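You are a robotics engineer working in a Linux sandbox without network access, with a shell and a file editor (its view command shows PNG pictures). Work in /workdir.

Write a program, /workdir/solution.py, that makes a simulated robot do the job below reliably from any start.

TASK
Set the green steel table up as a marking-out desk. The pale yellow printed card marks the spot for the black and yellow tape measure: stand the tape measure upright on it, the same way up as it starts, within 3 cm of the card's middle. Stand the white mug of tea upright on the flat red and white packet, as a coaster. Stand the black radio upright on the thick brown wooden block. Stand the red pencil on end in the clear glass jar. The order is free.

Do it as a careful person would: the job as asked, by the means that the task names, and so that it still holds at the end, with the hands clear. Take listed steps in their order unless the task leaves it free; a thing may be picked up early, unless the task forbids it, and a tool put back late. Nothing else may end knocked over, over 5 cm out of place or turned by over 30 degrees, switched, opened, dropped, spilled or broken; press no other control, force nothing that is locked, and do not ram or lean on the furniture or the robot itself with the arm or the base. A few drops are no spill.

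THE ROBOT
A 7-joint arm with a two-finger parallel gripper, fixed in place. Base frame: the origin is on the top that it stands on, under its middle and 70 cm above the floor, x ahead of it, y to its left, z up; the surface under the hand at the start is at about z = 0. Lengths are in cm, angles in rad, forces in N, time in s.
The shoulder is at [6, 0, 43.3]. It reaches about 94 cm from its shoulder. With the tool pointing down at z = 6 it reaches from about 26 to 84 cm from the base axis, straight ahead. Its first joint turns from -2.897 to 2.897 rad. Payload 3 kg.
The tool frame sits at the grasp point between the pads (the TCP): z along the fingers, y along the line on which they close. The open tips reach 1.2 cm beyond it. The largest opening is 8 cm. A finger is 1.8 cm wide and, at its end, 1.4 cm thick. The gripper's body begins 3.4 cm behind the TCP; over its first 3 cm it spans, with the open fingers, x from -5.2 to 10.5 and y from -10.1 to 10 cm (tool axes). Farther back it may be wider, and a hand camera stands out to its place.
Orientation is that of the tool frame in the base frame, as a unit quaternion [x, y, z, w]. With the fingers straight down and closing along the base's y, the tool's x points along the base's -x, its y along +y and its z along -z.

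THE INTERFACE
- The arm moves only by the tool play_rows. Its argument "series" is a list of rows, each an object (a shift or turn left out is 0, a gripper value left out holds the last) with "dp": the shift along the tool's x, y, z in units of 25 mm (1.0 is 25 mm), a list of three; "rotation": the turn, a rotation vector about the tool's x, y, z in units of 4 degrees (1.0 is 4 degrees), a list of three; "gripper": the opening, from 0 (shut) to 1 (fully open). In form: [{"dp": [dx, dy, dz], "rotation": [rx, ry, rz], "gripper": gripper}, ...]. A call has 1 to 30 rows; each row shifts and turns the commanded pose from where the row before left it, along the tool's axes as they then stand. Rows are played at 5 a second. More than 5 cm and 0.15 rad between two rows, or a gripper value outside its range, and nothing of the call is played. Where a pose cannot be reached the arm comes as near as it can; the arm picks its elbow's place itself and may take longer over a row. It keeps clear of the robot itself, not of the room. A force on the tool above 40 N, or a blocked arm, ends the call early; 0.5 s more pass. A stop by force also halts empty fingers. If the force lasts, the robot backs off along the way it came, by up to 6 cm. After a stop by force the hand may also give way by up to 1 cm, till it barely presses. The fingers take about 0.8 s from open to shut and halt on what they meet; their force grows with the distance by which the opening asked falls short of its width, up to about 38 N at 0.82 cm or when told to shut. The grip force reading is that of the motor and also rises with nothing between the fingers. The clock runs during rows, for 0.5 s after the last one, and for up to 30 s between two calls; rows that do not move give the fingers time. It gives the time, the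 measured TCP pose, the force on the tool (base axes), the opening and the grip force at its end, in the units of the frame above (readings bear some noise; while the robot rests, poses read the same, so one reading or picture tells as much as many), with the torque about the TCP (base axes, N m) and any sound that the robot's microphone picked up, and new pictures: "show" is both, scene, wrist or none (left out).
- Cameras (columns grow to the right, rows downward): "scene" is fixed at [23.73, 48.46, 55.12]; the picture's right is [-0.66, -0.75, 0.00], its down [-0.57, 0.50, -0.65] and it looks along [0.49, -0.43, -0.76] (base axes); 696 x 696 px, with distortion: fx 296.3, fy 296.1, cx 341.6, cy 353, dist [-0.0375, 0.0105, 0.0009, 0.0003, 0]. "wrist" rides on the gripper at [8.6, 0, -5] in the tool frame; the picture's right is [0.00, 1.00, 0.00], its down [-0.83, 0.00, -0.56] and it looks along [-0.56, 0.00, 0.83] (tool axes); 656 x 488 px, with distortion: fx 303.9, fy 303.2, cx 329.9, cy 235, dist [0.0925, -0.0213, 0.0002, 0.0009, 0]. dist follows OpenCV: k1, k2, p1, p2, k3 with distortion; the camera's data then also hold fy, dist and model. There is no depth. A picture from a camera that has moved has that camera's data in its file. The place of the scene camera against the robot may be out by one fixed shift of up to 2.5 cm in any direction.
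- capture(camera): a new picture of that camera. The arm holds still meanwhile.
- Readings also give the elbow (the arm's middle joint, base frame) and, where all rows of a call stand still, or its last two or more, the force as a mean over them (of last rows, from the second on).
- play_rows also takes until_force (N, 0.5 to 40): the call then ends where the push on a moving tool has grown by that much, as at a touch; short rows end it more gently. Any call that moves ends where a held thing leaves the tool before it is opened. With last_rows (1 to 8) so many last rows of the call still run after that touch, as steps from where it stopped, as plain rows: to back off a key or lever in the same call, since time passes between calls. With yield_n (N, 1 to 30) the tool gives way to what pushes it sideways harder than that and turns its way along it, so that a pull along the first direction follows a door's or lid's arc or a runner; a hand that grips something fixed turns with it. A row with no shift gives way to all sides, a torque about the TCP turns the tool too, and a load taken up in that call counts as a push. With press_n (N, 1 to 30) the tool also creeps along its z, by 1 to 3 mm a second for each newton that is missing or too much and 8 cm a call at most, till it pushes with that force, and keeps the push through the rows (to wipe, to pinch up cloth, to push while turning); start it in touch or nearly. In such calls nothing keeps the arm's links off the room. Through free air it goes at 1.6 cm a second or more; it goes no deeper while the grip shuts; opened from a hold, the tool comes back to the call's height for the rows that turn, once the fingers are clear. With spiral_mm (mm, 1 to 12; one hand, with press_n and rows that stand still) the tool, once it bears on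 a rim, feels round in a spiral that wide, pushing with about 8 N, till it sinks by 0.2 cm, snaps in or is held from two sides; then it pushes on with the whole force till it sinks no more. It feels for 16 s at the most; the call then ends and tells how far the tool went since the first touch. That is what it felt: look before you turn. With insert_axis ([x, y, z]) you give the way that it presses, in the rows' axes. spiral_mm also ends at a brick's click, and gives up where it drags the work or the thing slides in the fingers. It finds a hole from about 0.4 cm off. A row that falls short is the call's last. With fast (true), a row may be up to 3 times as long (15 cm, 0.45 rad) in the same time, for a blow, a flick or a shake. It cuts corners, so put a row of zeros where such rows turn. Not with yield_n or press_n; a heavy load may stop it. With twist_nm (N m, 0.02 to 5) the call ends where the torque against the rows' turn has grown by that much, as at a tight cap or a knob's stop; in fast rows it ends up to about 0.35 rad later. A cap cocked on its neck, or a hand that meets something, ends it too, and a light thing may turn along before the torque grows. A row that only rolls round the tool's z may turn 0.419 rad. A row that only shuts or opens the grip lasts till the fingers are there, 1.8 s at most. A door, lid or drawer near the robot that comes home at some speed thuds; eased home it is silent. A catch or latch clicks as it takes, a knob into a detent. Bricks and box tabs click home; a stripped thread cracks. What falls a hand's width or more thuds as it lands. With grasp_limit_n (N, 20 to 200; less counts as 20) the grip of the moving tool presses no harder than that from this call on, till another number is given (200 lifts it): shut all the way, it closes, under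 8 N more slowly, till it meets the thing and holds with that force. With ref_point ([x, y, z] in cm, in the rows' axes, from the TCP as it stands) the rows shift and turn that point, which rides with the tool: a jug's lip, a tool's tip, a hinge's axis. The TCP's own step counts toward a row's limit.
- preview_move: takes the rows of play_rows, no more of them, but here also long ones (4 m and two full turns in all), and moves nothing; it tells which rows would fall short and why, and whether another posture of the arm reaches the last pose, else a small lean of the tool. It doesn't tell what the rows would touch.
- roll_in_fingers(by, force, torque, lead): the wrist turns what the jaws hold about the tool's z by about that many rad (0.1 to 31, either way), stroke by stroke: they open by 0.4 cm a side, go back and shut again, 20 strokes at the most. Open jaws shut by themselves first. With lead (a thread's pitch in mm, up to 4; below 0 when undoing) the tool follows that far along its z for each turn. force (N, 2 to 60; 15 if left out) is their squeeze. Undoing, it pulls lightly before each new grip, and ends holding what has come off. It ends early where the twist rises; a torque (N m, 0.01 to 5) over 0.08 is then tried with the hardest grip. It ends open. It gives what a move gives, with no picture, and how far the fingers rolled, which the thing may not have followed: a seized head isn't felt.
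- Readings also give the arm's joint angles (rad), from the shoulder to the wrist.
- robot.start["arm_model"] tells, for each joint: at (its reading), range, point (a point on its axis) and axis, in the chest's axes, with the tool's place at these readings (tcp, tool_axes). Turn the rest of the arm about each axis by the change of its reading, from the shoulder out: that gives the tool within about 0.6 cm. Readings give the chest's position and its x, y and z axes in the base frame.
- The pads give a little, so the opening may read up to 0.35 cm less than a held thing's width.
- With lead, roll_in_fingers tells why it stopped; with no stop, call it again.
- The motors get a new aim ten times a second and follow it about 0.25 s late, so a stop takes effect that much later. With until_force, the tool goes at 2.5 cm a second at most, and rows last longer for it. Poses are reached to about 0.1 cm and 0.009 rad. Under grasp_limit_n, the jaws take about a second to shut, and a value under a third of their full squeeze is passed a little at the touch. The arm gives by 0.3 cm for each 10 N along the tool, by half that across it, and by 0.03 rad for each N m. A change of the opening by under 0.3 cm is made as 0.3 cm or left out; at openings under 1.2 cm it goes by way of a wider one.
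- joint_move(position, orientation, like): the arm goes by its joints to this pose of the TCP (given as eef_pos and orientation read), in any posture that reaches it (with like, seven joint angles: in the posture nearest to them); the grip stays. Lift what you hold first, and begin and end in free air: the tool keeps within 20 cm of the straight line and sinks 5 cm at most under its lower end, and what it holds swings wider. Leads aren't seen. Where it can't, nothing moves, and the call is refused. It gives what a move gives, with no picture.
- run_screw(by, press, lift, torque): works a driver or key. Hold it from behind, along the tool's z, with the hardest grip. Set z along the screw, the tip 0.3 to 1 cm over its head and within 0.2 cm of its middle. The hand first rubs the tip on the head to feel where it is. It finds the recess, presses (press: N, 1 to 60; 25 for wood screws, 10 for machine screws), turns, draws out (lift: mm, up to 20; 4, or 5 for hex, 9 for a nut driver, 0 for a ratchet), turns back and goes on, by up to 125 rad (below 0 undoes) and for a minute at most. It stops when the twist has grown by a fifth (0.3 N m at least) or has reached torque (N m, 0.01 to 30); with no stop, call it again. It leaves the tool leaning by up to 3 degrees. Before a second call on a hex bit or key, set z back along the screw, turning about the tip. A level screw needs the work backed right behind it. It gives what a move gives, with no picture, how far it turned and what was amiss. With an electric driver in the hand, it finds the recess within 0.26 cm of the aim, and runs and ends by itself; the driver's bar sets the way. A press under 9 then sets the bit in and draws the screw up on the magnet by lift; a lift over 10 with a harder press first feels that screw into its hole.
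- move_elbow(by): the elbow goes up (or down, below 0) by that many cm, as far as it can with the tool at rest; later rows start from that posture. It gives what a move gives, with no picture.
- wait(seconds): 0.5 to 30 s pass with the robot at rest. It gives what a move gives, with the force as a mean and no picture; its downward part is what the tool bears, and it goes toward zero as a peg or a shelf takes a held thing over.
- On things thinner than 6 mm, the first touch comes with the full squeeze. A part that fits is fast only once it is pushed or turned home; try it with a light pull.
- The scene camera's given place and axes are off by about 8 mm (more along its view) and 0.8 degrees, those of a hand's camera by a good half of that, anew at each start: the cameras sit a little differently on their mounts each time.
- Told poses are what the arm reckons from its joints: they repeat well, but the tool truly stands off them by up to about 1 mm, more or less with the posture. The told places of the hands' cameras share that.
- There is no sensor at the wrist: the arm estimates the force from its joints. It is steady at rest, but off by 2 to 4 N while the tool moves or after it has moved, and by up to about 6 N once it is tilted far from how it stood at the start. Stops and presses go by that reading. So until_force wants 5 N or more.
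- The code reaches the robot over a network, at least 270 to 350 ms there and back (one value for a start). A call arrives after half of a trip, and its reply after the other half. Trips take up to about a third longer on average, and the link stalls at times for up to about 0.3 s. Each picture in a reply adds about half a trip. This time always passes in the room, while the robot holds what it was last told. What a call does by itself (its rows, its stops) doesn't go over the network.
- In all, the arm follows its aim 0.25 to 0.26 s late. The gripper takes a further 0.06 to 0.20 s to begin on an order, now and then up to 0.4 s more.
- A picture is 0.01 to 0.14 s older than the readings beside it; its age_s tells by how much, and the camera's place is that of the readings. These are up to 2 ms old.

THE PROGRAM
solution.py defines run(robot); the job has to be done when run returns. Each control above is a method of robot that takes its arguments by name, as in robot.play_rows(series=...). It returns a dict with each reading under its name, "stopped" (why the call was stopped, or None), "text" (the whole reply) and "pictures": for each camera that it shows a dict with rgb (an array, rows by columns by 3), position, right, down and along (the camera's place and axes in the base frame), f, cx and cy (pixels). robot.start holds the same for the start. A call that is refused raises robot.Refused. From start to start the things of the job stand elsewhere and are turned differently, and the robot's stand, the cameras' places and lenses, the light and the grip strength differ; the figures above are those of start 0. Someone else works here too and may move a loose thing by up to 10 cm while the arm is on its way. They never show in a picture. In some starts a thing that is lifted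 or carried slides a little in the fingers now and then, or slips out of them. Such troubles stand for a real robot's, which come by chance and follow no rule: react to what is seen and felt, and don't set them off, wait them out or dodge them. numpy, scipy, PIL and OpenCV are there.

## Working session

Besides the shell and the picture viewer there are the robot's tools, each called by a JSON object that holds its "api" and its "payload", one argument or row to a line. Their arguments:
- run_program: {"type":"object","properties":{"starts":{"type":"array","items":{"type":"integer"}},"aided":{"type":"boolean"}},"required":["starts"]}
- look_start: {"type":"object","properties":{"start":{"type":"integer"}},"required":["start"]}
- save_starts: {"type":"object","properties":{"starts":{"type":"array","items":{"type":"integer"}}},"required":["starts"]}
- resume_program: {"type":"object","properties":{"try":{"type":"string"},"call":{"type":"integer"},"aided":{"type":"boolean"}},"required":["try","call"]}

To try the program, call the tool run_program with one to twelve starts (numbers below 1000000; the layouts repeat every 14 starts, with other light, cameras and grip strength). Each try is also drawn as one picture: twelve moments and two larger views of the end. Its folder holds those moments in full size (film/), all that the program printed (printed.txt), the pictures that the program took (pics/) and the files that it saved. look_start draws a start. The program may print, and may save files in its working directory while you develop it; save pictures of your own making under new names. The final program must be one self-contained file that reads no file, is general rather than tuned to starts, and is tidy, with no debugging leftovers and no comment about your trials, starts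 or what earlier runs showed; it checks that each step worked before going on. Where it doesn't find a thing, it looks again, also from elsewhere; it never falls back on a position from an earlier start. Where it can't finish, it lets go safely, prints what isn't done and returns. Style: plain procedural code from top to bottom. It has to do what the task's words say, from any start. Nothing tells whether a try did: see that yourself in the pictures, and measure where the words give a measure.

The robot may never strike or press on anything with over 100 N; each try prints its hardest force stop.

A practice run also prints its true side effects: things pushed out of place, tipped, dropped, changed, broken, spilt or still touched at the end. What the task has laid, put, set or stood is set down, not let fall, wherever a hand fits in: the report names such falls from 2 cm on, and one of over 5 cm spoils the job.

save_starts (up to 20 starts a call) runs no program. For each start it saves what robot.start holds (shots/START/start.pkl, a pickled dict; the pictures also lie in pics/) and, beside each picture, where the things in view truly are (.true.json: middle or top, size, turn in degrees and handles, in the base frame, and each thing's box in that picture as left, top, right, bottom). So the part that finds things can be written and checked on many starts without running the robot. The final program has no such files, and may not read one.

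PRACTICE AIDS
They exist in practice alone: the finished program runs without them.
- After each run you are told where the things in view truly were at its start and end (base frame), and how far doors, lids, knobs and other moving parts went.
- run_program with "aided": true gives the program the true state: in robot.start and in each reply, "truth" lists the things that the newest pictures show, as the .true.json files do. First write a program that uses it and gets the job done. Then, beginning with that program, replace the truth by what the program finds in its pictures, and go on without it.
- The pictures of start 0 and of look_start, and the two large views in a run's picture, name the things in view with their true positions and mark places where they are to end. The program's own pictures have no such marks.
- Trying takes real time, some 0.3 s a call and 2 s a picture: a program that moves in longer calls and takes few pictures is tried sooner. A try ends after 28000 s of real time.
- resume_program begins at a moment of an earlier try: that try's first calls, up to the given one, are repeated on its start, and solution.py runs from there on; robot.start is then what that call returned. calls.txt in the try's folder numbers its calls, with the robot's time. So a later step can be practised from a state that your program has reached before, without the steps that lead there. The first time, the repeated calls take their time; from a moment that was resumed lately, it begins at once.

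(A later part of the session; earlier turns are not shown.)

```bash
cd /workdir && ls && wc -l src/* && cat src/00_head.py src/10_geometry.py src/30_arm.py src/40_plan.py
```

```text
build.sh
cal.py
colours.pkl
data.py
devlib.py
ds
ex.py
fix2.npy
geo.py
lib.py
meas.py
mk.sh
mont.py
mounts.pkl
o0.txt
o1.txt
o2.txt
pics
rep.py
runs
shots
solution.py
src
src_v1
src_v2
start0
t1.py
t10.py
t11.py
t12.py
t13.py
t14.py
t15.py
t16.py
t17.py
t18.py
t19.py
t2.py
t3.py
t4.py
t5.py
t6.py
t7.py
t8.py
t9.py
tab.py
tplan.py
u1.py
u10.py
u11.py
u12.py
u13.py
u14.py
u15.py
u16.py
u17.py
u18.py
u19.py
u2.py
u20.py
u21.py
u22.py
u3.pkl
u3.py
u4.py
u5.py
u6.py
u7.py
u8.py
u9.py
v
    8 src/00_head.py
   52 src/10_geometry.py
  190 src/20_camera.py
  175 src/25_shapes.py
  142 src/27_track.py
  181 src/30_arm.py
  301 src/40_plan.py
  106 src/50_move.py
   93 src/60_look.py
  188 src/70_job.py
   70 src/aided_main.py
   52 src/dev_log.py
    6 src/x_main.py
   20 src/x_slide.py
 1584 total
"""Sets a table up as a marking-out desk: radio on block, mug on packet, tape measure on card, pencil in jar."""

from itertools import combinations, product

import cv2
import numpy as np
from scipy.optimize import least_squares
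from scipy.spatial.transform import Rotation
# ---------------------------------------------------------------------------
# Poses are 4 x 4 matrices; lengths are in cm and angles in rad.
# ---------------------------------------------------------------------------

def shift(x=0.0, y=0.0, z=0.0):
    pose = np.eye(4)
    pose[:3, 3] = x, y, z
    return pose


def turn(x=0.0, y=0.0, z=0.0):
    pose = np.eye(4)
    pose[:3, :3] = Rotation.from_rotvec([x, y, z]).as_matrix()
    return pose


def apply(pose, points):
    return np.asarray(points, float) @ np.swapaxes(pose[..., :3, :3], -1, -2) + pose[..., None, :3, 3]


def wrap(angle):
    return (angle + np.pi) % (2 * np.pi) - np.pi


def rotation_between(a, b):
    """The rotation vector from pose a to pose b, in a's axes."""
    return Rotation.from_matrix(np.swapaxes(a[..., :3, :3], -1, -2) @ b[..., :3, :3]).as_rotvec()


def near(a, b, distance, angle):
    return np.linalg.norm(a[:3, 3] - b[:3, 3]) < distance and np.linalg.norm(rotation_between(a, b)) < angle


def heading(pose, axis=0):
    return np.arctan2(pose[..., 1, axis], pose[..., 0, axis])


def grounded(pose):
    """The pose of a thing set level on the table under where it is."""
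    return shift(*pose[:2, 3]) @ turn(z=heading(pose, 1) - np.pi / 2)


def lattice(xs, ys, zs):
    return np.stack(np.meshgrid(xs, ys, zs, indexing="ij"), -1).reshape(-1, 3).astype(float)


def ring(radius, z, count=24):
    angle = np.arange(count) * 2 * np.pi / count
    return np.stack([radius * np.cos(angle), radius * np.sin(angle), np.full(count, float(z))], 1)


DOWN = turn(y=np.pi)
# ---------------------------------------------------------------------------
# The arm's kinematics and its room to move
# ---------------------------------------------------------------------------

ARM = {}

# Each thing's bulk in its own frame: (round, middle, half size).
SOLIDS = {
    "card": [(False, (0, 0, 0.05), (6.35, 3.8, 0.05))],
    "packet": [(False, (0, 0, 1.25), (5.5, 5.5, 1.25))],
    "block": [(False, (0, 0, 3), (14, 7, 3))],
    "jar": [(True, (0, 0, 4.5), (3.5, 3.5, 4.5))],
    "pencil": [(False, (0, 0, 0.4), (5.5, 0.65, 0.4))],
    "tape": [(False, (0, 0, 2.2), (3.6, 1.7, 2.2)), (False, (0, 0, 5.5), (2.4, 1.7, 1.2))],
    "mug": [(True, (0, 0, 4.75), (4.0, 4.0, 4.75)), (False, (5.8, 0, 5.3), (1.8, 0.8, 3.2))],
    "radio": [(False, (0, 0, 7.9), (13, 4.4, 7.9)), (False, (0, 0, 17.4), (9.6, 0.7, 1.7)),
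              (False, (0, 0, 5.6), (12, 6, 1.5))],
}
STAND = [(False, (-2.5, 3.5, 5), (18, 18.5, 5.3)), (True, (6, 0, 25), (9, 9, 25)),
         (True, (-16, 16.5, 50), (5, 5, 50))]

PALM = np.vstack([
    lattice((-2.2, 0, 2.2), np.linspace(-10.1, 10.1, 9), (-3.4,)),
    lattice((-3.2, 3.2), np.linspace(-10.1, 10.1, 7), (-6.5, -10)),
    lattice((-5.2,), (-3, 0, 3), (-3.4, -6.5, -10)),
    lattice((5.5, 8, 10.5), (-2.6, 0, 2.6), (-3.4,)),
    lattice((7, 11), (-2.6, 2.6), (-6.5,)),
])


def finger_points(gap):
    half = np.vstack([lattice((-0.9, 0.9), (gap / 2, gap / 2 + 1.4), (1.2, -0.6)),
                      lattice((-1, 1), (gap / 2 + 0.6, gap / 2 + 2.6), (-2.4,))])
    return np.vstack([half, half * (1, -1, 1)])


def solid_points(name):
    """Points over the outside of a thing, in its own frame."""
    points = []
    for is_round, middle, half in SOLIDS[name]:
        steps = [np.linspace(-h, h, int(np.ceil(h / 1.6)) + 1) for h in half]
        if is_round:
            part = np.vstack([ring(half[0], z, 12) for z in steps[2]])
        else:
            part = lattice(*steps)
            part = part[(np.abs(part) > np.array(half) - 1e-6).any(1)]
        points.append(part + middle)
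    return np.vstack(points)


SURFACE = {name: solid_points(name) for name in SOLIDS}


def feet(name):
    return SURFACE[name][SURFACE[name][:, 2] < 5]


def solid_distance(points, solids, pose):
    local = (points - pose[:3, 3]) @ pose[:3, :3]
    nearest = np.full(points.shape[:-1], 50.0)
    for is_round, middle, half in solids:
        out = np.abs(local - middle)
        if is_round:
            out = np.stack([np.hypot(out[..., 0], out[..., 1]) - half[0], out[..., 2] - half[2]], -1)
        else:
            out = out - half
        nearest = np.minimum(nearest, np.linalg.norm(np.maximum(out, 0), axis=-1) + np.minimum(out.max(-1), 0))
    return nearest


def room_distance(points, things, skip=()):
    """How far points are from the stand, the clutter on the table and the things."""
    nearest = np.minimum(solid_distance(points, STAND, np.eye(4)), clutter_distance(points))
    for name, pose in things.items():
        if name not in skip:
            nearest = np.minimum(nearest, solid_distance(points, SOLIDS[name], pose))
    return nearest


def load_arm(start):
    model = start["arm_model"]
    chest = np.eye(4)
    chest[:3, :3] = np.array(start["chest axes"], float).T
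    chest[:3, 3] = start["chest position"]
    tool = np.eye(4)
    tool[:3, :3] = Rotation.from_matrix(np.array(model["tool_axes"], float).T).as_matrix()
    tool[:3, 3] = model["tcp"]
    axes = np.array(model["axis"], float) @ chest[:3, :3].T
    axes /= np.linalg.norm(axes, axis=1, keepdims=True)
    ARM.update(at=np.array(model["at"], float), range=np.array(model["range"], float), axes=axes,
               points=apply(chest, model["point"]), tool=chest @ tool,
               cross=np.array([np.cross(np.eye(3), axis) for axis in axes]))
    ARM["shoulder"] = ARM["points"][1]
    upper, fore = ARM["points"][3] - ARM["shoulder"], ARM["points"][4] - ARM["points"][3]
    ARM["span"] = np.linalg.norm(upper) + np.linalg.norm(fore)


def forward(joints):
    """Tool poses, joint points and joint axes for rows of joint angles."""
    count = len(joints)
    link = np.tile(np.eye(4), (count, 1, 1))
    points, axes = np.empty((count, 7, 3)), np.empty((count, 7, 3))
    for i in range(7):
        axes[:, i] = link[:, :3, :3] @ ARM["axes"][i]
        points[:, i] = link[:, :3, :3] @ ARM["points"][i] + link[:, :3, 3]
        angle, cross = (joints[:, i] - ARM["at"][i])[:, None, None], ARM["cross"][i]
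        step = np.tile(np.eye(4), (count, 1, 1))
        step[:, :3, :3] += np.sin(angle) * cross + (1 - np.cos(angle)) * (cross @ cross)
        step[:, :3, 3] = ARM["points"][i] - step[:, :3, :3] @ ARM["points"][i]
        link = link @ step
    return link @ ARM["tool"], points, axes


def azimuth(poses):
    return np.arctan2(poses[..., 1, 3] - ARM["shoulder"][1], poses[..., 0, 3] - ARM["shoulder"][0])


def radius(poses):
    return np.linalg.norm(poses[..., :2, 3] - ARM["shoulder"][:2], axis=-1)


def inverse(poses, joints=None, rounds=40):
    """Joint angles, with the elbow up, for tool poses; and whether they reach them."""
    low, high = ARM["range"][:, 0] + 0.04, ARM["range"][:, 1] - 0.04
    low[3] = 0.5
    if joints is None:
        middle = ARM["range"][6].mean()
        joints = np.tile([0, 0.5, 0, 1.8, 0, 0.9, 0], (len(poses), 1))
        joints[:, 0] = azimuth(poses)
        joints[:, 6] = middle + wrap(azimuth(poses) - heading(poses, 1) + np.pi / 2 - middle)
    for step in range(rounds + 1):
        joints = np.clip(joints, low, high)
        tool, points, axes = forward(joints)
        spin = np.einsum("nij,nj->ni", tool[:, :3, :3], rotation_between(tool, poses))
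        error = np.hstack([poses[:, :3, 3] - tool[:, :3, 3], 25 * spin])
        if step == rounds:
            return joints, np.linalg.norm(error, axis=1) < 0.12
        jacobian = np.concatenate([np.cross(axes, tool[:, None, :3, 3] - points), 25 * axes], 2)
        pull = np.zeros_like(joints)
        if step < rounds - 5:
            pull[:, 2], pull[:, 4] = -0.3 * joints[:, 2], -0.03 * joints[:, 4]
        error -= np.einsum("nij,ni->nj", jacobian, pull)
        normal = np.swapaxes(jacobian, 1, 2) @ jacobian + 0.6 * np.eye(6)
        change = pull + (jacobian @ np.linalg.solve(normal, error[..., None]))[..., 0]
        joints = joints + change / np.maximum(1, np.abs(change).max(1, keepdims=True) / 0.35)


def arm_balls(joints):
    """Middles and radii of balls that cover the wrist and the forearm."""
    tool, points, axes = forward(joints)
    tcp, along, elbow, wrist = tool[:, :3, 3], tool[:, :3, 2], points[:, 3], points[:, 4]
    middles = [tcp - 13 * along, tcp - 19 * along, tcp - 25 * along, (tcp - 21 * along + wrist) / 2, wrist,
               wrist + 8 * axes[:, 5], wrist + 7 * axes[:, 5] - 9 * axes[:, 4],
               wrist + 4 * axes[:, 5] - 18 * axes[:, 4], wrist - 27 * axes[:, 4], elbow]
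    return np.stack(middles, 1), np.array([5.2, 5.5, 5.5, 6, 6, 6, 5.5, 6.5, 7, 9])


def strain(joints):
    """A cost that grows toward the joints' limits and toward a stretched arm."""
    margin = np.minimum(joints - ARM["range"][:, 0], ARM["range"][:, 1] - joints)
    return (12 * (np.maximum(0.45 - margin, 0) ** 2).sum(1) + 6 * np.maximum(1.1 - joints[:, 3], 0) ** 2
            + 0.1 * joints[:, 4] ** 2)


def clearance(poses, joints, things, name, grasps=None, target=None):
    """The least room round the hand and the arm, and round the held thing if grasps are given."""
    others = {key: pose for key, pose in things.items() if key not in (name, "card")}
    palm, (middles, radii) = apply(poses, PALM), arm_balls(joints)
    middles, radii = middles[:, :-2], radii[:-2] + 0.5
    rooms = [room_distance(palm, others), palm[..., 2], room_distance(middles, others) - radii, middles[..., 2] - radii,
             room_distance(apply(poses, finger_points(OPENING[name])), others) + 0.4]
    if grasps is not None:
        # A thing that stands close by something may stay that close while it leaves.
        held, resting = apply(poses @ np.linalg.inv(grasps), SURFACE[name]), apply(things[name], SURFACE[name])
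        leaving = np.maximum(1 - np.linalg.norm((held - resting)[..., :2], axis=-1) / 4, 0)
        allowance = np.maximum(1.5 - room_distance(resting, others, (target,)), 0)
        rooms.append(room_distance(held, others, (target,)) + leaving * allowance)
    elif name in things:
        rooms += [3 * solid_distance(palm, SOLIDS[name], things[name]) - 1,
                  solid_distance(middles, SOLIDS[name], things[name]) - radii]
    return np.hstack(rooms).min(1)
# ---------------------------------------------------------------------------
# Choosing grasps, places and the ways between them
# ---------------------------------------------------------------------------

TARGET = {"mug": "packet", "tape": "card", "pencil": "jar", "radio": "block"}
TOP = {"block": 6.0, "packet": 2.5, "card": 0.1, "jar": 0.4}
OPENING = {"radio": 3.6, "mug": 3.2, "tape": 6.2, "pencil": 3.6}
HOVER = 9.0
STATION_HEIGHT = 40.0
LEAST_ROOM = 0.5

# Things are carried low, so that a slip does little harm; each has a cost per cm of way and cm of further height.
LOW = 1.5
FALL_COST = {"mug": 0.03, "tape": 0.03, "pencil": 0.004, "radio": 0.002}
SHARES = np.linspace(0, 1, 17)


def degrees(first, last, step):
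    return np.radians(np.arange(first, last + 1, step))


def tip_depth(tilt):
    """How far the fingertips reach below the TCP when the tool tilts about the line on which they close."""
    return 1.2 * np.cos(tilt) + 0.9 * abs(np.sin(tilt))


def grasp_choices(name):
    """Tool poses in the thing's frame, each with a cost."""
    choices = []
    if name == "tape":
        # Fingers that come a little askew turn it straight as they shut.
        for flip, skew, pitch in product((0, np.pi), degrees(-24, 24, 8), degrees(-55, 55, 5)):
            grasp = shift(z=3.2) @ turn(z=flip + skew) @ DOWN @ turn(y=pitch) @ shift(z=-1.3)
            choices.append((grasp, abs(pitch) + 10 * abs(skew)))
    elif name == "radio":
        # Where there is room the fingers shut under the bar, which then hangs on them; else they pinch it.
        for along, flip, pitch, roll in product((0, -1.5, 1.5), (0, np.pi), degrees(-5, 10, 5), degrees(-15, 15, 5)):
            depth = 2.6 - tip_depth(pitch) - 2.4 * abs(roll)
            grasp = shift(along, 0, 18.4) @ turn(z=flip) @ turn(x=roll) @ shift(z=-depth) @ DOWN @ turn(y=pitch)
            choices.append((grasp, abs(along) + 3 * abs(pitch) + 14 * abs(roll)))
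        for flip, pitch, roll in product((0, np.pi), degrees(-10, 20, 5), degrees(-30, 30, 10)):
            grasp = shift(z=18.4) @ turn(z=flip) @ turn(x=roll) @ DOWN @ turn(y=pitch) @ shift(z=0.3 - abs(pitch))
            choices.append((grasp, 16 + 2 * abs(pitch) + 5 * abs(roll)))
    elif name == "mug":
        for spot, flip, pitch in product(degrees(45, 315, 15), (0, np.pi), degrees(-40, 40, 10)):
            grasp = turn(z=spot) @ shift(3.75, 0, 9.5) @ turn(z=np.pi / 2 + flip) @ DOWN
            depth = 2.3 - 2.1 * abs(pitch)
            choices.append((grasp @ shift(-0.3 * pitch, 0, depth) @ turn(y=pitch), 4 * abs(pitch)))
    elif name == "pencil":
        for end, flip, lean in product((0, np.pi), (0, np.pi), degrees(0, 35, 5)):
            grasp = turn(z=end) @ shift(4.4 + np.sin(lean), 0, tip_depth(lean) + 0.17) @ turn(y=lean) @ turn(z=flip) @ DOWN
            choices.append((grasp, end / 2 + 3 * abs(lean - 0.3)))
    return choices


def slide_choices(name):
    """Holds by which a thing can be slid out of a tight spot: the mug's handle, or shut fingertips on the pencil."""
    choices = []
    if name == "mug":
        for flip, lean in product((0, np.pi), degrees(30, 80, 5)):
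            choices.append((shift(7.2, 0, 6.2) @ turn(y=lean) @ turn(z=flip) @ DOWN, abs(lean - 0.9)))
    elif name == "pencil":
        for along, yaw, lean in product((-5.1, -2.5, 0, 2.5, 5.1), degrees(0, 340, 20), degrees(-44, 44, 11)):
            edge = 1.2 * np.sin(lean) - 0.9 * np.sign(lean) * np.cos(lean)
            grasp = shift(along) @ turn(z=yaw) @ shift(edge, 0, 0.6 + tip_depth(lean)) @ turn(y=lean) @ DOWN
            choices.append((grasp, abs(lean) + 0.1 * abs(along)))
    return choices


def goal_choices(name, target_pose, grasp):
    """Poses in which the thing may end on its target, each with a cost."""
    base = target_pose @ shift(z=TOP[TARGET[name]])
    if name == "radio":
        return [(base @ shift(x, y) @ turn(z=flip + yaw), abs(x) + abs(y) + 12 * abs(yaw))
                for x, y, flip, yaw in product((0, -1.5, 1.5), (0, -1.5, 1.5), (0, np.pi), degrees(-7, 7, 7))
                if not (y and yaw)]
    upright = np.eye(4)
    if name == "pencil":
        upright = shift(z=5.5) @ turn(y=-np.sign(grasp[0, 3]) * np.pi / 2) @ shift(z=-0.4)
    return [(base @ turn(z=yaw) @ upright, 0.0) for yaw in degrees(0, 345, 15)]


def raised(poses, by):
    poses = poses.copy()
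    poses[..., 2, 3] += by
    return poses


def backed_off(poses, by):
    """The poses drawn back, half upward and half along the fingers."""
    way = np.array([0, 0, 1.0]) - poses[..., :3, 2]
    poses = poses.copy()
    poses[..., :3, 3] += by * way / np.linalg.norm(way, axis=-1, keepdims=True)
    return poses


def station(poses):
    """The poses lifted clear of everything and drawn in to an easy reach."""
    scale = np.clip(radius(poses), 42, 66) / radius(poses)
    poses = poses.copy()
    poses[..., :2, 3] = ARM["shoulder"][:2] + (poses[..., :2, 3] - ARM["shoulder"][:2]) * scale[..., None]
    poses[..., 2, 3] = STATION_HEIGHT
    return poses


def way_out(pose):
    """Corners of the empty hand's way from a grasp up to its station."""
    corners = [pose, backed_off(pose, 4.2)]
    for height in (pose[2, 3] + HOVER, 27.0):
        step = max(0.0, height - corners[-1][2, 3])
        corner = backed_off(corners[-1], step)
        inward = 0.4 * step * np.clip((radius(corner) - 70) / 8, 0, 1) * (corner[2, 3] > 18)
        corner[:2, 3] -= inward * (corner[:2, 3] - ARM["shoulder"][:2]) / radius(corner)
        corners.append(corner)
    return corners + [station(corners[-1])]


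def line(a, b, shares):
    spin = rotation_between(a, b)
    poses = np.tile(a, (len(shares), 1, 1))
    poses[:, :3, :3] = a[:3, :3] @ Rotation.from_rotvec(np.outer(shares, spin)).as_matrix()
    poses[:, :3, 3] += np.outer(shares, b[:3, 3] - a[:3, 3])
    return poses


def sample(corners, count=3):
    return np.vstack([line(a, b, np.arange(1, count + 1) / count) for a, b in zip(corners, corners[1:])])


def swing(plan, shares, height):
    """Tool poses along a plan's way round the robot, with the held thing's underside at that height."""
    a, b = plan["start"], plan["place"]
    yaw = plan["yaw"] + wrap(heading(b, 1) - heading(a, 1) - plan["yaw"])
    poses = line(a, turn(z=-yaw) @ b, shares)
    poses[:, :3, :3] = Rotation.from_rotvec(np.outer(shares, (0, 0, yaw))).as_matrix() @ poses[:, :3, :3]
    angle = azimuth(a) + shares * (azimuth(b) - azimuth(a))
    reach = radius(a) + shares * (radius(b) - radius(a))
    poses[:, :2, 3] = ARM["shoulder"][:2] + reach[:, None] * np.stack([np.cos(angle), np.sin(angle)], 1)
    poses[:, :2, 3] += np.outer(np.sin(np.pi * shares), plan["bow"])
    return raised(poses, height - apply(poses @ np.linalg.inv(plan["grasp"]), SURFACE[plan["name"]])[..., 2].min(1))


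def bow_round(plan, things):
    """Bends a plan's way round what lies on the table; notes its length, and for how many steps it is over bare table."""
    name, options = plan["name"], []
    way = (plan["place"] - plan["start"])[:2, 3]
    aside = way[::-1] * (1, -1) / max(np.linalg.norm(way), 12.0)
    poses = swing(dict(plan, bow=np.zeros(2)), SHARES, 0.0)
    shadow = apply(poses @ np.linalg.inv(plan["grasp"]), feet(name)) * (1, 1, 0)
    for size in (0, -4, 4, -8, 8, -13, 13, -19, 19):
        bend = np.outer(np.sin(np.pi * SHARES), (*size * aside, 0))
        room = room_distance(shadow + bend[:, None], things, (name,)).min(1)
        places = poses[:, :3, 3] + bend
        reach = np.linalg.norm(places[:, :2] - ARM["shoulder"][:2], axis=1)
        if size == 0 or (reach.max() <= max(reach[0], reach[-1], 76) and reach.min() >= min(reach[0], reach[-1], 34)
                         and all(on_table(place, 6) for place in places[3:-3])):
            clear = np.append(room[1:] > np.clip(room[0] - 0.1, 0.3, 1.5), False).argmin()
            lengths = np.linalg.norm(np.diff(places[:, :2], axis=0), axis=1)
            options.append((lengths[clear:].sum() + 0.35 * abs(size), size, clear, lengths.sum()))
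    _, size, clear, length = min(options)
    plan.update(bow=size * aside, clear=clear, length=length)


def rate(poses, things, name, grasps=None, target=None):
    """Joint angles for the poses and their costs, infinite where out of reach or too tight."""
    joints, reached = inverse(poses)
    cost = np.full(len(poses), np.inf)
    if reached.any():
        room = clearance(poses[reached], joints[reached], things, name, None if grasps is None else grasps[reached], target)
        cost[reached] = np.where(room > LEAST_ROOM, strain(joints[reached]) + 0.8 * np.maximum(2.2 - room, 0) ** 2, np.inf)
    return joints, cost


def follow(paths, joints, things, name, grasps=None, target=None):
    """The room at each pose of the paths (minus infinity where the arm cannot follow), and the joint angles there."""
    rooms, postures = [], []
    for poses in np.swapaxes(paths, 0, 1):
        before = joints
        joints, reached = inverse(poses, joints, 14)
        reached &= np.abs(joints - before).max(1) < 1.0
        rooms.append(np.where(reached, clearance(poses, joints, things, name, grasps, target), -np.inf))
        postures.append(joints)
    return np.stack(rooms, 1), np.stack(postures, 1)


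def plan_picks(name, things, choices, batch=16):
    """Yields the grasps that the hand can come down to, the best first, with the arm's postures."""
    if choices:
        grasps, costs = (np.array(column) for column in zip(*choices))
        starts = things[name] @ grasps
        joints, cost = rate(starts, things, name)
        order = [i for i in np.argsort(cost + costs) if np.isfinite(cost[i])]
        for best in (order[k:k + batch] for k in range(0, len(order), batch)):
            room, high = follow(np.array([sample(way_out(starts[i]), 2) for i in best]), joints[best], things, name)
            yield [dict(name=name, grasp=grasps[i], start=starts[i], joints=joints[i], posture=posture, cost=cost[i] + costs[i])
                   for i, free, posture in zip(best, room.min(1), high[:, -1]) if free > LEAST_ROOM]


def plan_places(picks, things, target, spots, most):
    """The easiest pairs of a pick and a place, on the target or at one of the spots."""
    name = picks[0]["name"]
    plans = [dict(pick, goal=goal, target=target, cost=pick["cost"] + cost) for pick in picks
             for goal, cost in (goal_choices(name, things[target], pick["grasp"]) if target else spots)]
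    places = np.array([plan["goal"] @ plan["grasp"] for plan in plans])
    joints, costs = rate(places, things, name, np.array([plan["grasp"] for plan in plans]), target)
    for plan, place, there, cost in zip(plans, places, joints, costs):
        twist = there[6] - plan["joints"][6]
        plan.update(place=place, cost=plan["cost"] + cost + 0.7 * abs(twist),
                    yaw=azimuth(place) - azimuth(plan["start"]) - twist)
    return sorted((plan for plan in plans if np.isfinite(plan["cost"])), key=lambda plan: plan["cost"])[:most]


def plan_carry(picks, things, target, spots=(), slide=False, most=40):
    """Ways from the picks to their places, the best first: low as far as the table is clear, then stepping up."""
    plans = plan_places(picks, things, target, spots, most) if picks else []
    if not plans:
        return []
    name, good = plans[0]["name"], []
    others = {key: pose for key, pose in things.items() if key != name}
    low = 0.0 if slide else LOW + level_under(name, things[name], things)
    for plan in plans:
        bow_round(plan, things)
    joints, held = (np.array([plan[key] for plan in plans]) for key in ("joints", "grasp"))
    rooms, joints = follow(np.array([swing(plan, SHARES, low) for plan in plans]), joints, things, name, held)
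    for plan, room, postures in zip(plans, rooms, joints):
        wanted = LEAST_ROOM if slide else min(room[0] - 0.1, 1.3)
        clear = min(plan["clear"], np.append(room[1:] > wanted, False).argmin()) * (room[0] > LEAST_ROOM)
        plan.update(low=low, step=SHARES[clear], halt=postures[clear] if clear else plan["joints"])
    if slide:
        return [dict(plan, lift=0.0) for plan in plans if plan["step"] == 1]
    lowest = max(low, LOW + {None: 0.0, "jar": 9.5}.get(target, TOP.get(target, 0.0) + 0.8))
    for lift in lowest + np.array([0, 2.4, 5, 8, 12, 17, 23]):
        costs = [plan["cost"] + (lift - LOW) * FALL_COST[name] * (6 + plan["length"] * (1 - plan["step"])) for plan in plans]
        if not plans or good and good[0]["cost"] < min(costs):
            break
        across = np.array([swing(plan, np.linspace(plan["step"], 1, 13), lift) for plan in plans])
        up = [sample([swing(plan, np.array([plan["step"]]), low)[0] if plan["step"] else plan["start"], way[0]])
              for plan, way in zip(plans, across)]
        down = [sample([way[-1], plan["place"]]) for plan, way in zip(plans, across)]
        out = [sample(way_out(plan["place"]), 2) for plan in plans]
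        joints, held = (np.array([plan[key] for plan in plans]) for key in ("halt", "grasp"))
        clear = np.ones(len(plans), bool)
        for paths, setting, margin in ((up, (things, name, held, target), 0.0), (across, (things, name, held), 0.8),
                                       (down, (things, name, held, target), 0.0), (out, (others, name), 0.0)):
            rooms, postures = follow(np.array(paths), joints, *setting)
            clear, joints = clear & (rooms.min(1) > LEAST_ROOM + margin), postures[:, -1]
        good += [dict(plan, lift=lift, cost=cost) for plan, cost, ok in zip(plans, costs, clear) if ok]
        good.sort(key=lambda plan: plan["cost"])
        plans = [plan for plan, ok in zip(plans, clear) if not ok]
    return good


def plan_job(name, things):
    """Ways to pick the thing up and set it on its target, the best first."""
    plans = []
    for picks in plan_picks(name, things, grasp_choices(name)):
        if plans and picks and plans[0]["cost"] < picks[0]["cost"] + 3.5:
            break
        plans = sorted(plans + plan_carry(picks, things, TARGET[name]), key=lambda plan: plan["cost"])
    return plans


def free_spots(name, things, yaws, most=24):
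    """Clear, well reached poses on the table near the thing, each with a cost."""
    here, choices = grounded(things[name]), []
    places = [shift(*step) @ here for step in lattice(*[np.arange(-28, 29, 4)] * 2, (0,))]
    places = [place for place in places if on_table(place[:3, 3], 16 if name == "radio" else 8)]
    for yaw in yaws if places else ():
        spots = np.array(places) @ turn(z=yaw)
        room = room_distance(apply(spots, feet(name)), things, (name,)).min(1)
        cost = (0.16 * np.linalg.norm(spots[:, :2, 3] - here[:2, 3], axis=1) + 0.3 * np.maximum(8 - room, 0)
                + 0.3 * np.maximum(np.abs(radius(spots) - 58) - 18, 0) + 0.3 * abs(yaw))
        choices += [(spots[i], cost[i]) for i in np.argsort(cost) if room[i] > 1.5][:most // len(yaws) + 4]
    return choices


def plan_detour(name, things):
    """A way to carry or slide a thing to a spot from which its job can be done."""
    for choices, yaws, slide in ((grasp_choices(name), degrees(-90, 90, 45), False), (slide_choices(name), (0.0,), True)):
        picks = next(filter(None, plan_picks(name, things, choices, 8)), [])
        spots, tried = free_spots(name, things, yaws), []
        for plan in plan_carry(picks, things, None, spots, slide, 80) if spots else ():
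            if len(tried) < 10 and not any(near(plan["goal"], goal, 5, 0.5) for goal in tried):
                tried.append(plan["goal"])
                if plan_job(name, {**things, name: plan["goal"]}):
                    return [plan]
    return []


def plan_order(todo, things, known):
    """The cost of the easiest order of the jobs, the pencil early, and that order; known holds what is worked out already."""
    if todo and todo not in known:
        options = []
        for name in todo:
            plans = plan_job(name, things)
            goal = plans[0]["goal"] if plans else goal_choices(name, things[TARGET[name]], shift(1))[0][0]
            cost, rest = plan_order(tuple(other for other in todo if other != name), {**things, name: goal}, known)
            waiting = 0.8 * ("pencil" in rest)
            options.append((cost + waiting + (plans[0]["cost"] if plans else 40), [name, *rest]))
        known[todo] = min(options)
    return known.get(todo, (0.0, []))
```

```bash
cd /workdir && cat src/50_move.py src/70_job.py; cat u22.py
```

```text
# ---------------------------------------------------------------------------
# Moving
# ---------------------------------------------------------------------------

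NOW = {}


def tool_pose(reply):
    pose = shift(*reply["eef_pos"])
    pose[:3, :3] = Rotation.from_quat(reply["orientation"]).as_matrix()
    return pose


def take_note(reply, aim):
    """Keeps a reply and the pose from which the next rows start; true if the tool is where it was sent."""
    tool = tool_pose(reply)
    arrived = not reply["stopped"] and near(tool, aim, 1.0, 0.08)
    NOW.update(reply=reply, tool=tool, aim=aim if arrived else tool)
    return arrived


def rows_through(poses, start):
    rows = []
    for before, pose in zip([start, *poses], poses):
        rows.append({"dp": ((pose[:3, 3] - before[:3, 3]) @ before[:3, :3] / 2.5).tolist(),
                     "rotation": (np.degrees(rotation_between(before, pose)) / 4).tolist()})
    return rows


def play(robot, poses, gap=None, **options):
    """Moves the tool through the poses; true if it came to the last one without a stop."""
    rows = rows_through(poses, NOW["aim"])
    if gap is not None:
        rows[0]["gripper"] = float(np.clip(gap / 8, 0, 1))
    try:
        reply = robot.play_rows(series=rows, **options)
    except robot.Refused:
        return False
    return take_note(reply, poses[-1])


def eased(path, speed):
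    """Pieces of a path, given as a function of its share, each beginning and ending at rest."""
    poses = path(np.linspace(0, 1, 9))
    length = np.linalg.norm(np.diff(poses[:, :3, 3], axis=0), axis=1).max() * 8
    angle = np.linalg.norm(rotation_between(poses[:-1], poses[1:]), axis=1).max() * 8
    rows = 1.6 * max(length, 33 * angle) / (0.2 * speed)
    count = int(rows // 27) + 1
    steps = np.arange(1, int(rows / count) + 3) / (int(rows / count) + 2)
    return [path((piece + (1 - np.cos(np.pi * steps)) / 2) / count) for piece in range(count)]


def straight(corners, speed):
    return [piece for a, b in zip(corners, corners[1:]) if not np.allclose(a, b, atol=0.003)
            for piece in eased(lambda shares: line(a, b, shares), speed)]


def travel(robot, pieces, gap=None, **options):
    """Plays the pieces of a way in few calls; true if the tool came to its end."""
    calls = []
    for piece in pieces:
        if not calls or len(calls[-1]) + len(piece) > 30:
            calls.append([])
        calls[-1] += list(piece)
    return all(play(robot, poses, gap, **options) for poses in calls)


def go(robot, corners, speed=22.0, gap=None, **options):
    return travel(robot, straight([NOW["aim"], *corners], speed), gap, **options)


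def in_reach(robot, poses):
    """Asks the robot whether it can pass through the poses from where it is."""
    try:
        return "short" not in robot.preview_move(series=rows_through(poses, NOW["aim"]))["text"]
    except robot.Refused:
        return False


def jump(robot, pose, joints, splits=2):
    """Goes by the joints to a pose high over the table, in a posture like the given one; in stages if need be."""
    try:
        reply = robot.joint_move(position=pose[:3, 3].tolist(), like=[float(angle) for angle in joints],
                                 orientation=Rotation.from_matrix(pose[:3, :3]).as_quat().tolist())
    except robot.Refused:
        half = (joints + NOW["reply"]["joint angles"]) / 2
        return (splits > 0 and jump(robot, station(forward(half[None])[0][0]), half, splits - 1)
                and jump(robot, pose, joints, splits - 1))
    return take_note(reply, pose)


def rise(robot):
    """Takes the empty hand up to its station."""
    return NOW["tool"][2, 3] > STATION_HEIGHT - 3 or go(robot, way_out(NOW["aim"])[1:])


def feel_down(robot, depth, force):
    """Lowers the tool gently by at most depth; true if it met something."""
    count = min(30, int(np.ceil(depth / 0.15)))
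    play(robot, line(NOW["aim"], raised(NOW["aim"], -depth), np.arange(1, count + 1) / count), until_force=force)
    return bool(NOW["reply"]["stopped"])


def set_gap(robot, gap):
    play(robot, [NOW["aim"]] * 3, gap)
    return NOW["reply"]["finger_gap"]
# ---------------------------------------------------------------------------
# The jobs
# ---------------------------------------------------------------------------

HELD_GAP = {"mug": (0.25, 1.9), "tape": (2.6, 3.7), "pencil": (0.6, 1.6), "radio": (0.6, 1.6)}
MOST_TRIES = 12
BALKED = []


def whole_way(plan):
    """Poses from over the thing to its goal, few enough for one preview."""
    low = swing(plan, np.linspace(0, plan["step"], 9), plan["low"]) if plan["step"] else []
    high = swing(plan, np.linspace(plan["step"], 1, 9), plan["lift"])
    return [*way_out(plan["start"])[-2::-1], *low, *high, plan["place"]]


def choose_plan(robot, plans):
    """Takes the hand to the station of the best plan that the robot can follow, and gives that plan."""
    for _ in range(6):
        plans = [plan for plan in plans if not any(near(plan["start"], pose, 0.5, 0.05) for pose in BALKED)]
        if not plans or not rise(robot):
            break
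        if jump(robot, way_out(plans[0]["start"])[-1], plans[0]["posture"]):
            for plan in [plan for plan in plans if plan["grasp"] is plans[0]["grasp"]][:3]:
                if in_reach(robot, whole_way(plan)):
                    return plan
        BALKED.append(plans[0]["start"])
    return None


def is_pressed(plan):
    return plan["name"] == "pencil" and not plan["lift"]


def pick_up(robot, plan, slack):
    """Comes down on the thing, watching whether it stays where it was, and grips it; true if it is in the fingers."""
    name, before = plan["name"], dict(THINGS)
    arrived = go(robot, way_out(plan["start"])[3:1:-1], gap=0.0 if is_pressed(plan) else OPENING[name])
    for corner in (1, 0, None):
        if not arrived:
            BALKED.append(plan["start"])
            return False
        look(robot, name)
        if name not in SURE or name in moved(before, 1.2) or moved(before, slack):
            return False
        if corner is not None:
            pose = way_out(THINGS[name] @ plan["grasp"])[corner]
            arrived = go(robot, [raised(pose, 0.8 * is_pressed(plan))], 6, until_force=12)
    if is_pressed(plan):
        return go(robot, [THINGS[name] @ plan["grasp"]], 0.6)
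    NOW["unladen"] = NOW["reply"]["contact_force"][2]
    gap = set_gap(robot, 0.0)
    if gap < HELD_GAP[name][1] and (gap > HELD_GAP[name][0] or name == "radio"):
        return True
    set_gap(robot, OPENING[name])
    SURE.discard(name)
    return False


def still_held(robot, plan):
    """Whether the thing is still in the hand; shut fingers may bear the radio, which weight or sight then shows."""
    name = plan["name"]
    pose = NOW["tool"] @ np.linalg.inv(plan["grasp"])
    held = NOW["reply"]["finger_gap"] > HELD_GAP[name][0] or is_pressed(plan) or name == "radio" and (
        NOW["unladen"] - NOW["reply"]["contact_force"][2] > 6 or fit(name, pose, take_views(robot, "wrist"), {})[1] > 0.5)
    if held:
        THINGS[name] = pose
    return held


def is_there(target, slack):
    return target in (None, "card", *SURE) or slack > 2


def carry_along(robot, plan, begin, end, height, slack):
    """Takes the held thing along a part of its way; true if it is still in the hand and nothing else has moved."""
    before = dict(THINGS)
    pieces = eased(lambda shares: swing(plan, begin + shares * (end - begin), height), 12 if height else 4)
    if not (go(robot, swing(plan, np.array([begin]), height), 6) and still_held(robot, plan)
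            and travel(robot, pieces) and still_held(robot, plan)):
        return False
    look(robot, plan["target"], held=plan["name"])
    return not moved(before, slack) - {plan["name"]} and is_there(plan["target"], slack)


def has_slid(robot, plan):
    """Dips the thing toward the table, which it meets only if it has slid in the fingers; it is then to be set down."""
    if not feel_down(robot, LOW - 0.7, 7):
        return False
    pose = NOW["tool"] @ np.linalg.inv(plan["grasp"])
    pose = raised(pose, plan["low"] - LOW - apply(pose, SURFACE[plan["name"]])[:, 2].min())
    plan.update(grasp=np.linalg.inv(pose) @ NOW["tool"], target=None)
    return True


def carry(robot, plan, slack):
    """Takes the held thing to its goal, checking the grip and the target on the way; true once it rests there."""
    name, target, before = plan["name"], plan["target"], dict(THINGS)
    plan["start"] = NOW["aim"]
    in_sight = [share for share, pose in zip(SHARES, swing(plan, SHARES, plan["low"])) if target and share <= plan["step"]
                and sight_from(pose, target, {**THINGS, name: pose @ np.linalg.inv(plan["grasp"])}) > 0.5]
    halts = sorted({0.0, *in_sight[-1:], plan["step"]})
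    if not all(carry_along(robot, plan, begin, end, plan["low"], slack) for begin, end in zip(halts, halts[1:])):
        return False
    if not plan["lift"]:
        return True
    if target and plan["step"] and has_slid(robot, plan) or not carry_along(robot, plan, plan["step"], 1, plan["lift"], slack):
        return False
    offset = shift(*(THINGS[target] - before[target])[:3, 3]) if target else np.eye(4)
    place, over = offset @ plan["place"], offset @ NOW["aim"]
    if not go(robot, [over, raised(place, min(2.2, over[2, 3] - place[2, 3]))], 8, until_force=8):
        return False
    if not (feel_down(robot, NOW["aim"][2, 3] - place[2, 3] + 1.3, 7) and still_held(robot, plan)):
        SURE.discard(target)
        return False
    if name == "radio" and NOW["aim"][2, 3] > place[2, 3]:
        feel_down(robot, NOW["aim"][2, 3] - place[2, 3] + 0.1, 10)
    look(robot, target, held=name)
    return target not in moved(before, 1.5) and is_there(target, slack)


def let_go(robot, plan):
    """Opens the fingers round a thing that rests on something."""
    name = plan["name"]
    if name == "radio":
        set_gap(robot, 1.9)
        go(robot, [raised(NOW["aim"], np.clip(plan["place"][2, 3] - NOW["aim"][2, 3], 0, 0.8))], 5)
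    set_gap(robot, OPENING[name])
    go(robot, way_out(NOW["aim"])[1:2], 6, until_force=12)


def plan_anew(plan, origin, onward):
    """A new way for the thing in the hand: on to its target if that is safe, else down onto a clear spot."""
    name, target = plan["name"], plan["target"]
    here = [dict(plan, start=NOW["aim"], joints=np.array(NOW["reply"]["joint angles"]), cost=0.0)]
    plans = plan_carry(here, THINGS, target) if onward and target in SURE else []
    plans = plans or plan_carry(here, THINGS, None, [(origin, 4.0), *free_spots(name, THINGS, (0.0,))], not plan["lift"])
    return plans[0] if plans else None


def do_job(robot, name, tries):
    """One try at a job: it ends with an empty hand, and with a look at where the thing now is."""
    target = TARGET[name]
    if not (find(robot, target) and find(robot, name)) or in_place(name):
        return
    plan = choose_plan(robot, plan_job(name, THINGS)) or choose_plan(robot, plan_detour(name, THINGS))
    slack = 1.2 if tries < 5 else 3.0
    if plan is None or not pick_up(robot, plan, slack):
        return
    origin, rests = THINGS[name], carry(robot, plan, slack)
    for again in range(4):
        new = not rests and still_held(robot, plan) and plan_anew(plan, origin, again < 2)
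        if not new:
            break
        plan, rests = new, carry(robot, new, slack)
    if rests or still_held(robot, plan):
        while not rests and NOW["aim"][2, 3] > 1.5:
            rests = feel_down(robot, 4.5, 7)
        let_go(robot, plan)
        THINGS[name] = plan["goal"]
    else:
        THINGS[name] = grounded(NOW["tool"] @ np.linalg.inv(plan["grasp"]))
    FACING.pop(name, None)
    SURE.clear()
    if find(robot, name) and name == "tape":
        SURE.discard(target)
        find(robot, target)


def run(robot):
    load_arm(robot.start)
    take_note(robot.start, tool_pose(robot.start))
    survey(robot)
    tries = dict.fromkeys(TARGET, 0)
    while True:
        todo = tuple(name for name in TARGET if name in THINGS and TARGET[name] in THINGS and tries[name] < MOST_TRIES)
        if all(in_place(name) for name in todo):
            todo = tuple(name for name in todo if find(robot, TARGET[name]) and find(robot, name))
        todo = tuple(name for name in todo if not in_place(name))
        if not todo:
            break
        name = min(plan_order(todo, THINGS, {})[1], key=lambda name: tries[name] // 6)
        tries[name] += 1
        do_job(robot, name, tries[name])
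    rise(robot)
    for name, target in TARGET.items():
        if not (name in SURE and in_place(name)):
            print(f"Not done: the {name} is not seen standing in its place at the {target}.")
from u7 import *
L,TH=views_of('012',116); T=[r for r in L if r.get('n')==45][0]['things']
print('outline',TABLE['outline'].round(0).tolist())
for U in (T,TH):
    print('mug',U['mug'][:2,3],np.degrees(heading(U['mug'])),'r',radius(U['mug']))
    for ch,yaws,slide in ((grasp_choices('mug'), degrees(-90, 90, 45), False), (slide_choices('mug'), (0.0,), True)):
        G=np.array([g for g,c in ch]); j,ok=inverse(U['mug']@G)
        picks=next(filter(None,plan_picks('mug',U,ch,8)),[]); spots=free_spots('mug',U,yaws)
        pl=plan_places(picks,U,None,spots,80) if picks else []
        P=plan_carry(picks,U,None,spots,slide,80)
        print(slide,'reach',ok.sum(),'rate',np.isfinite(rate(U['mug']@G,U,'mug')[1]).sum(),'picks',len(picks),'spots',len(spots),'places',len(pl),'plans',len(P),[(p['goal']-U['mug'])[:2,3].tolist() for p in P[:8]])
```

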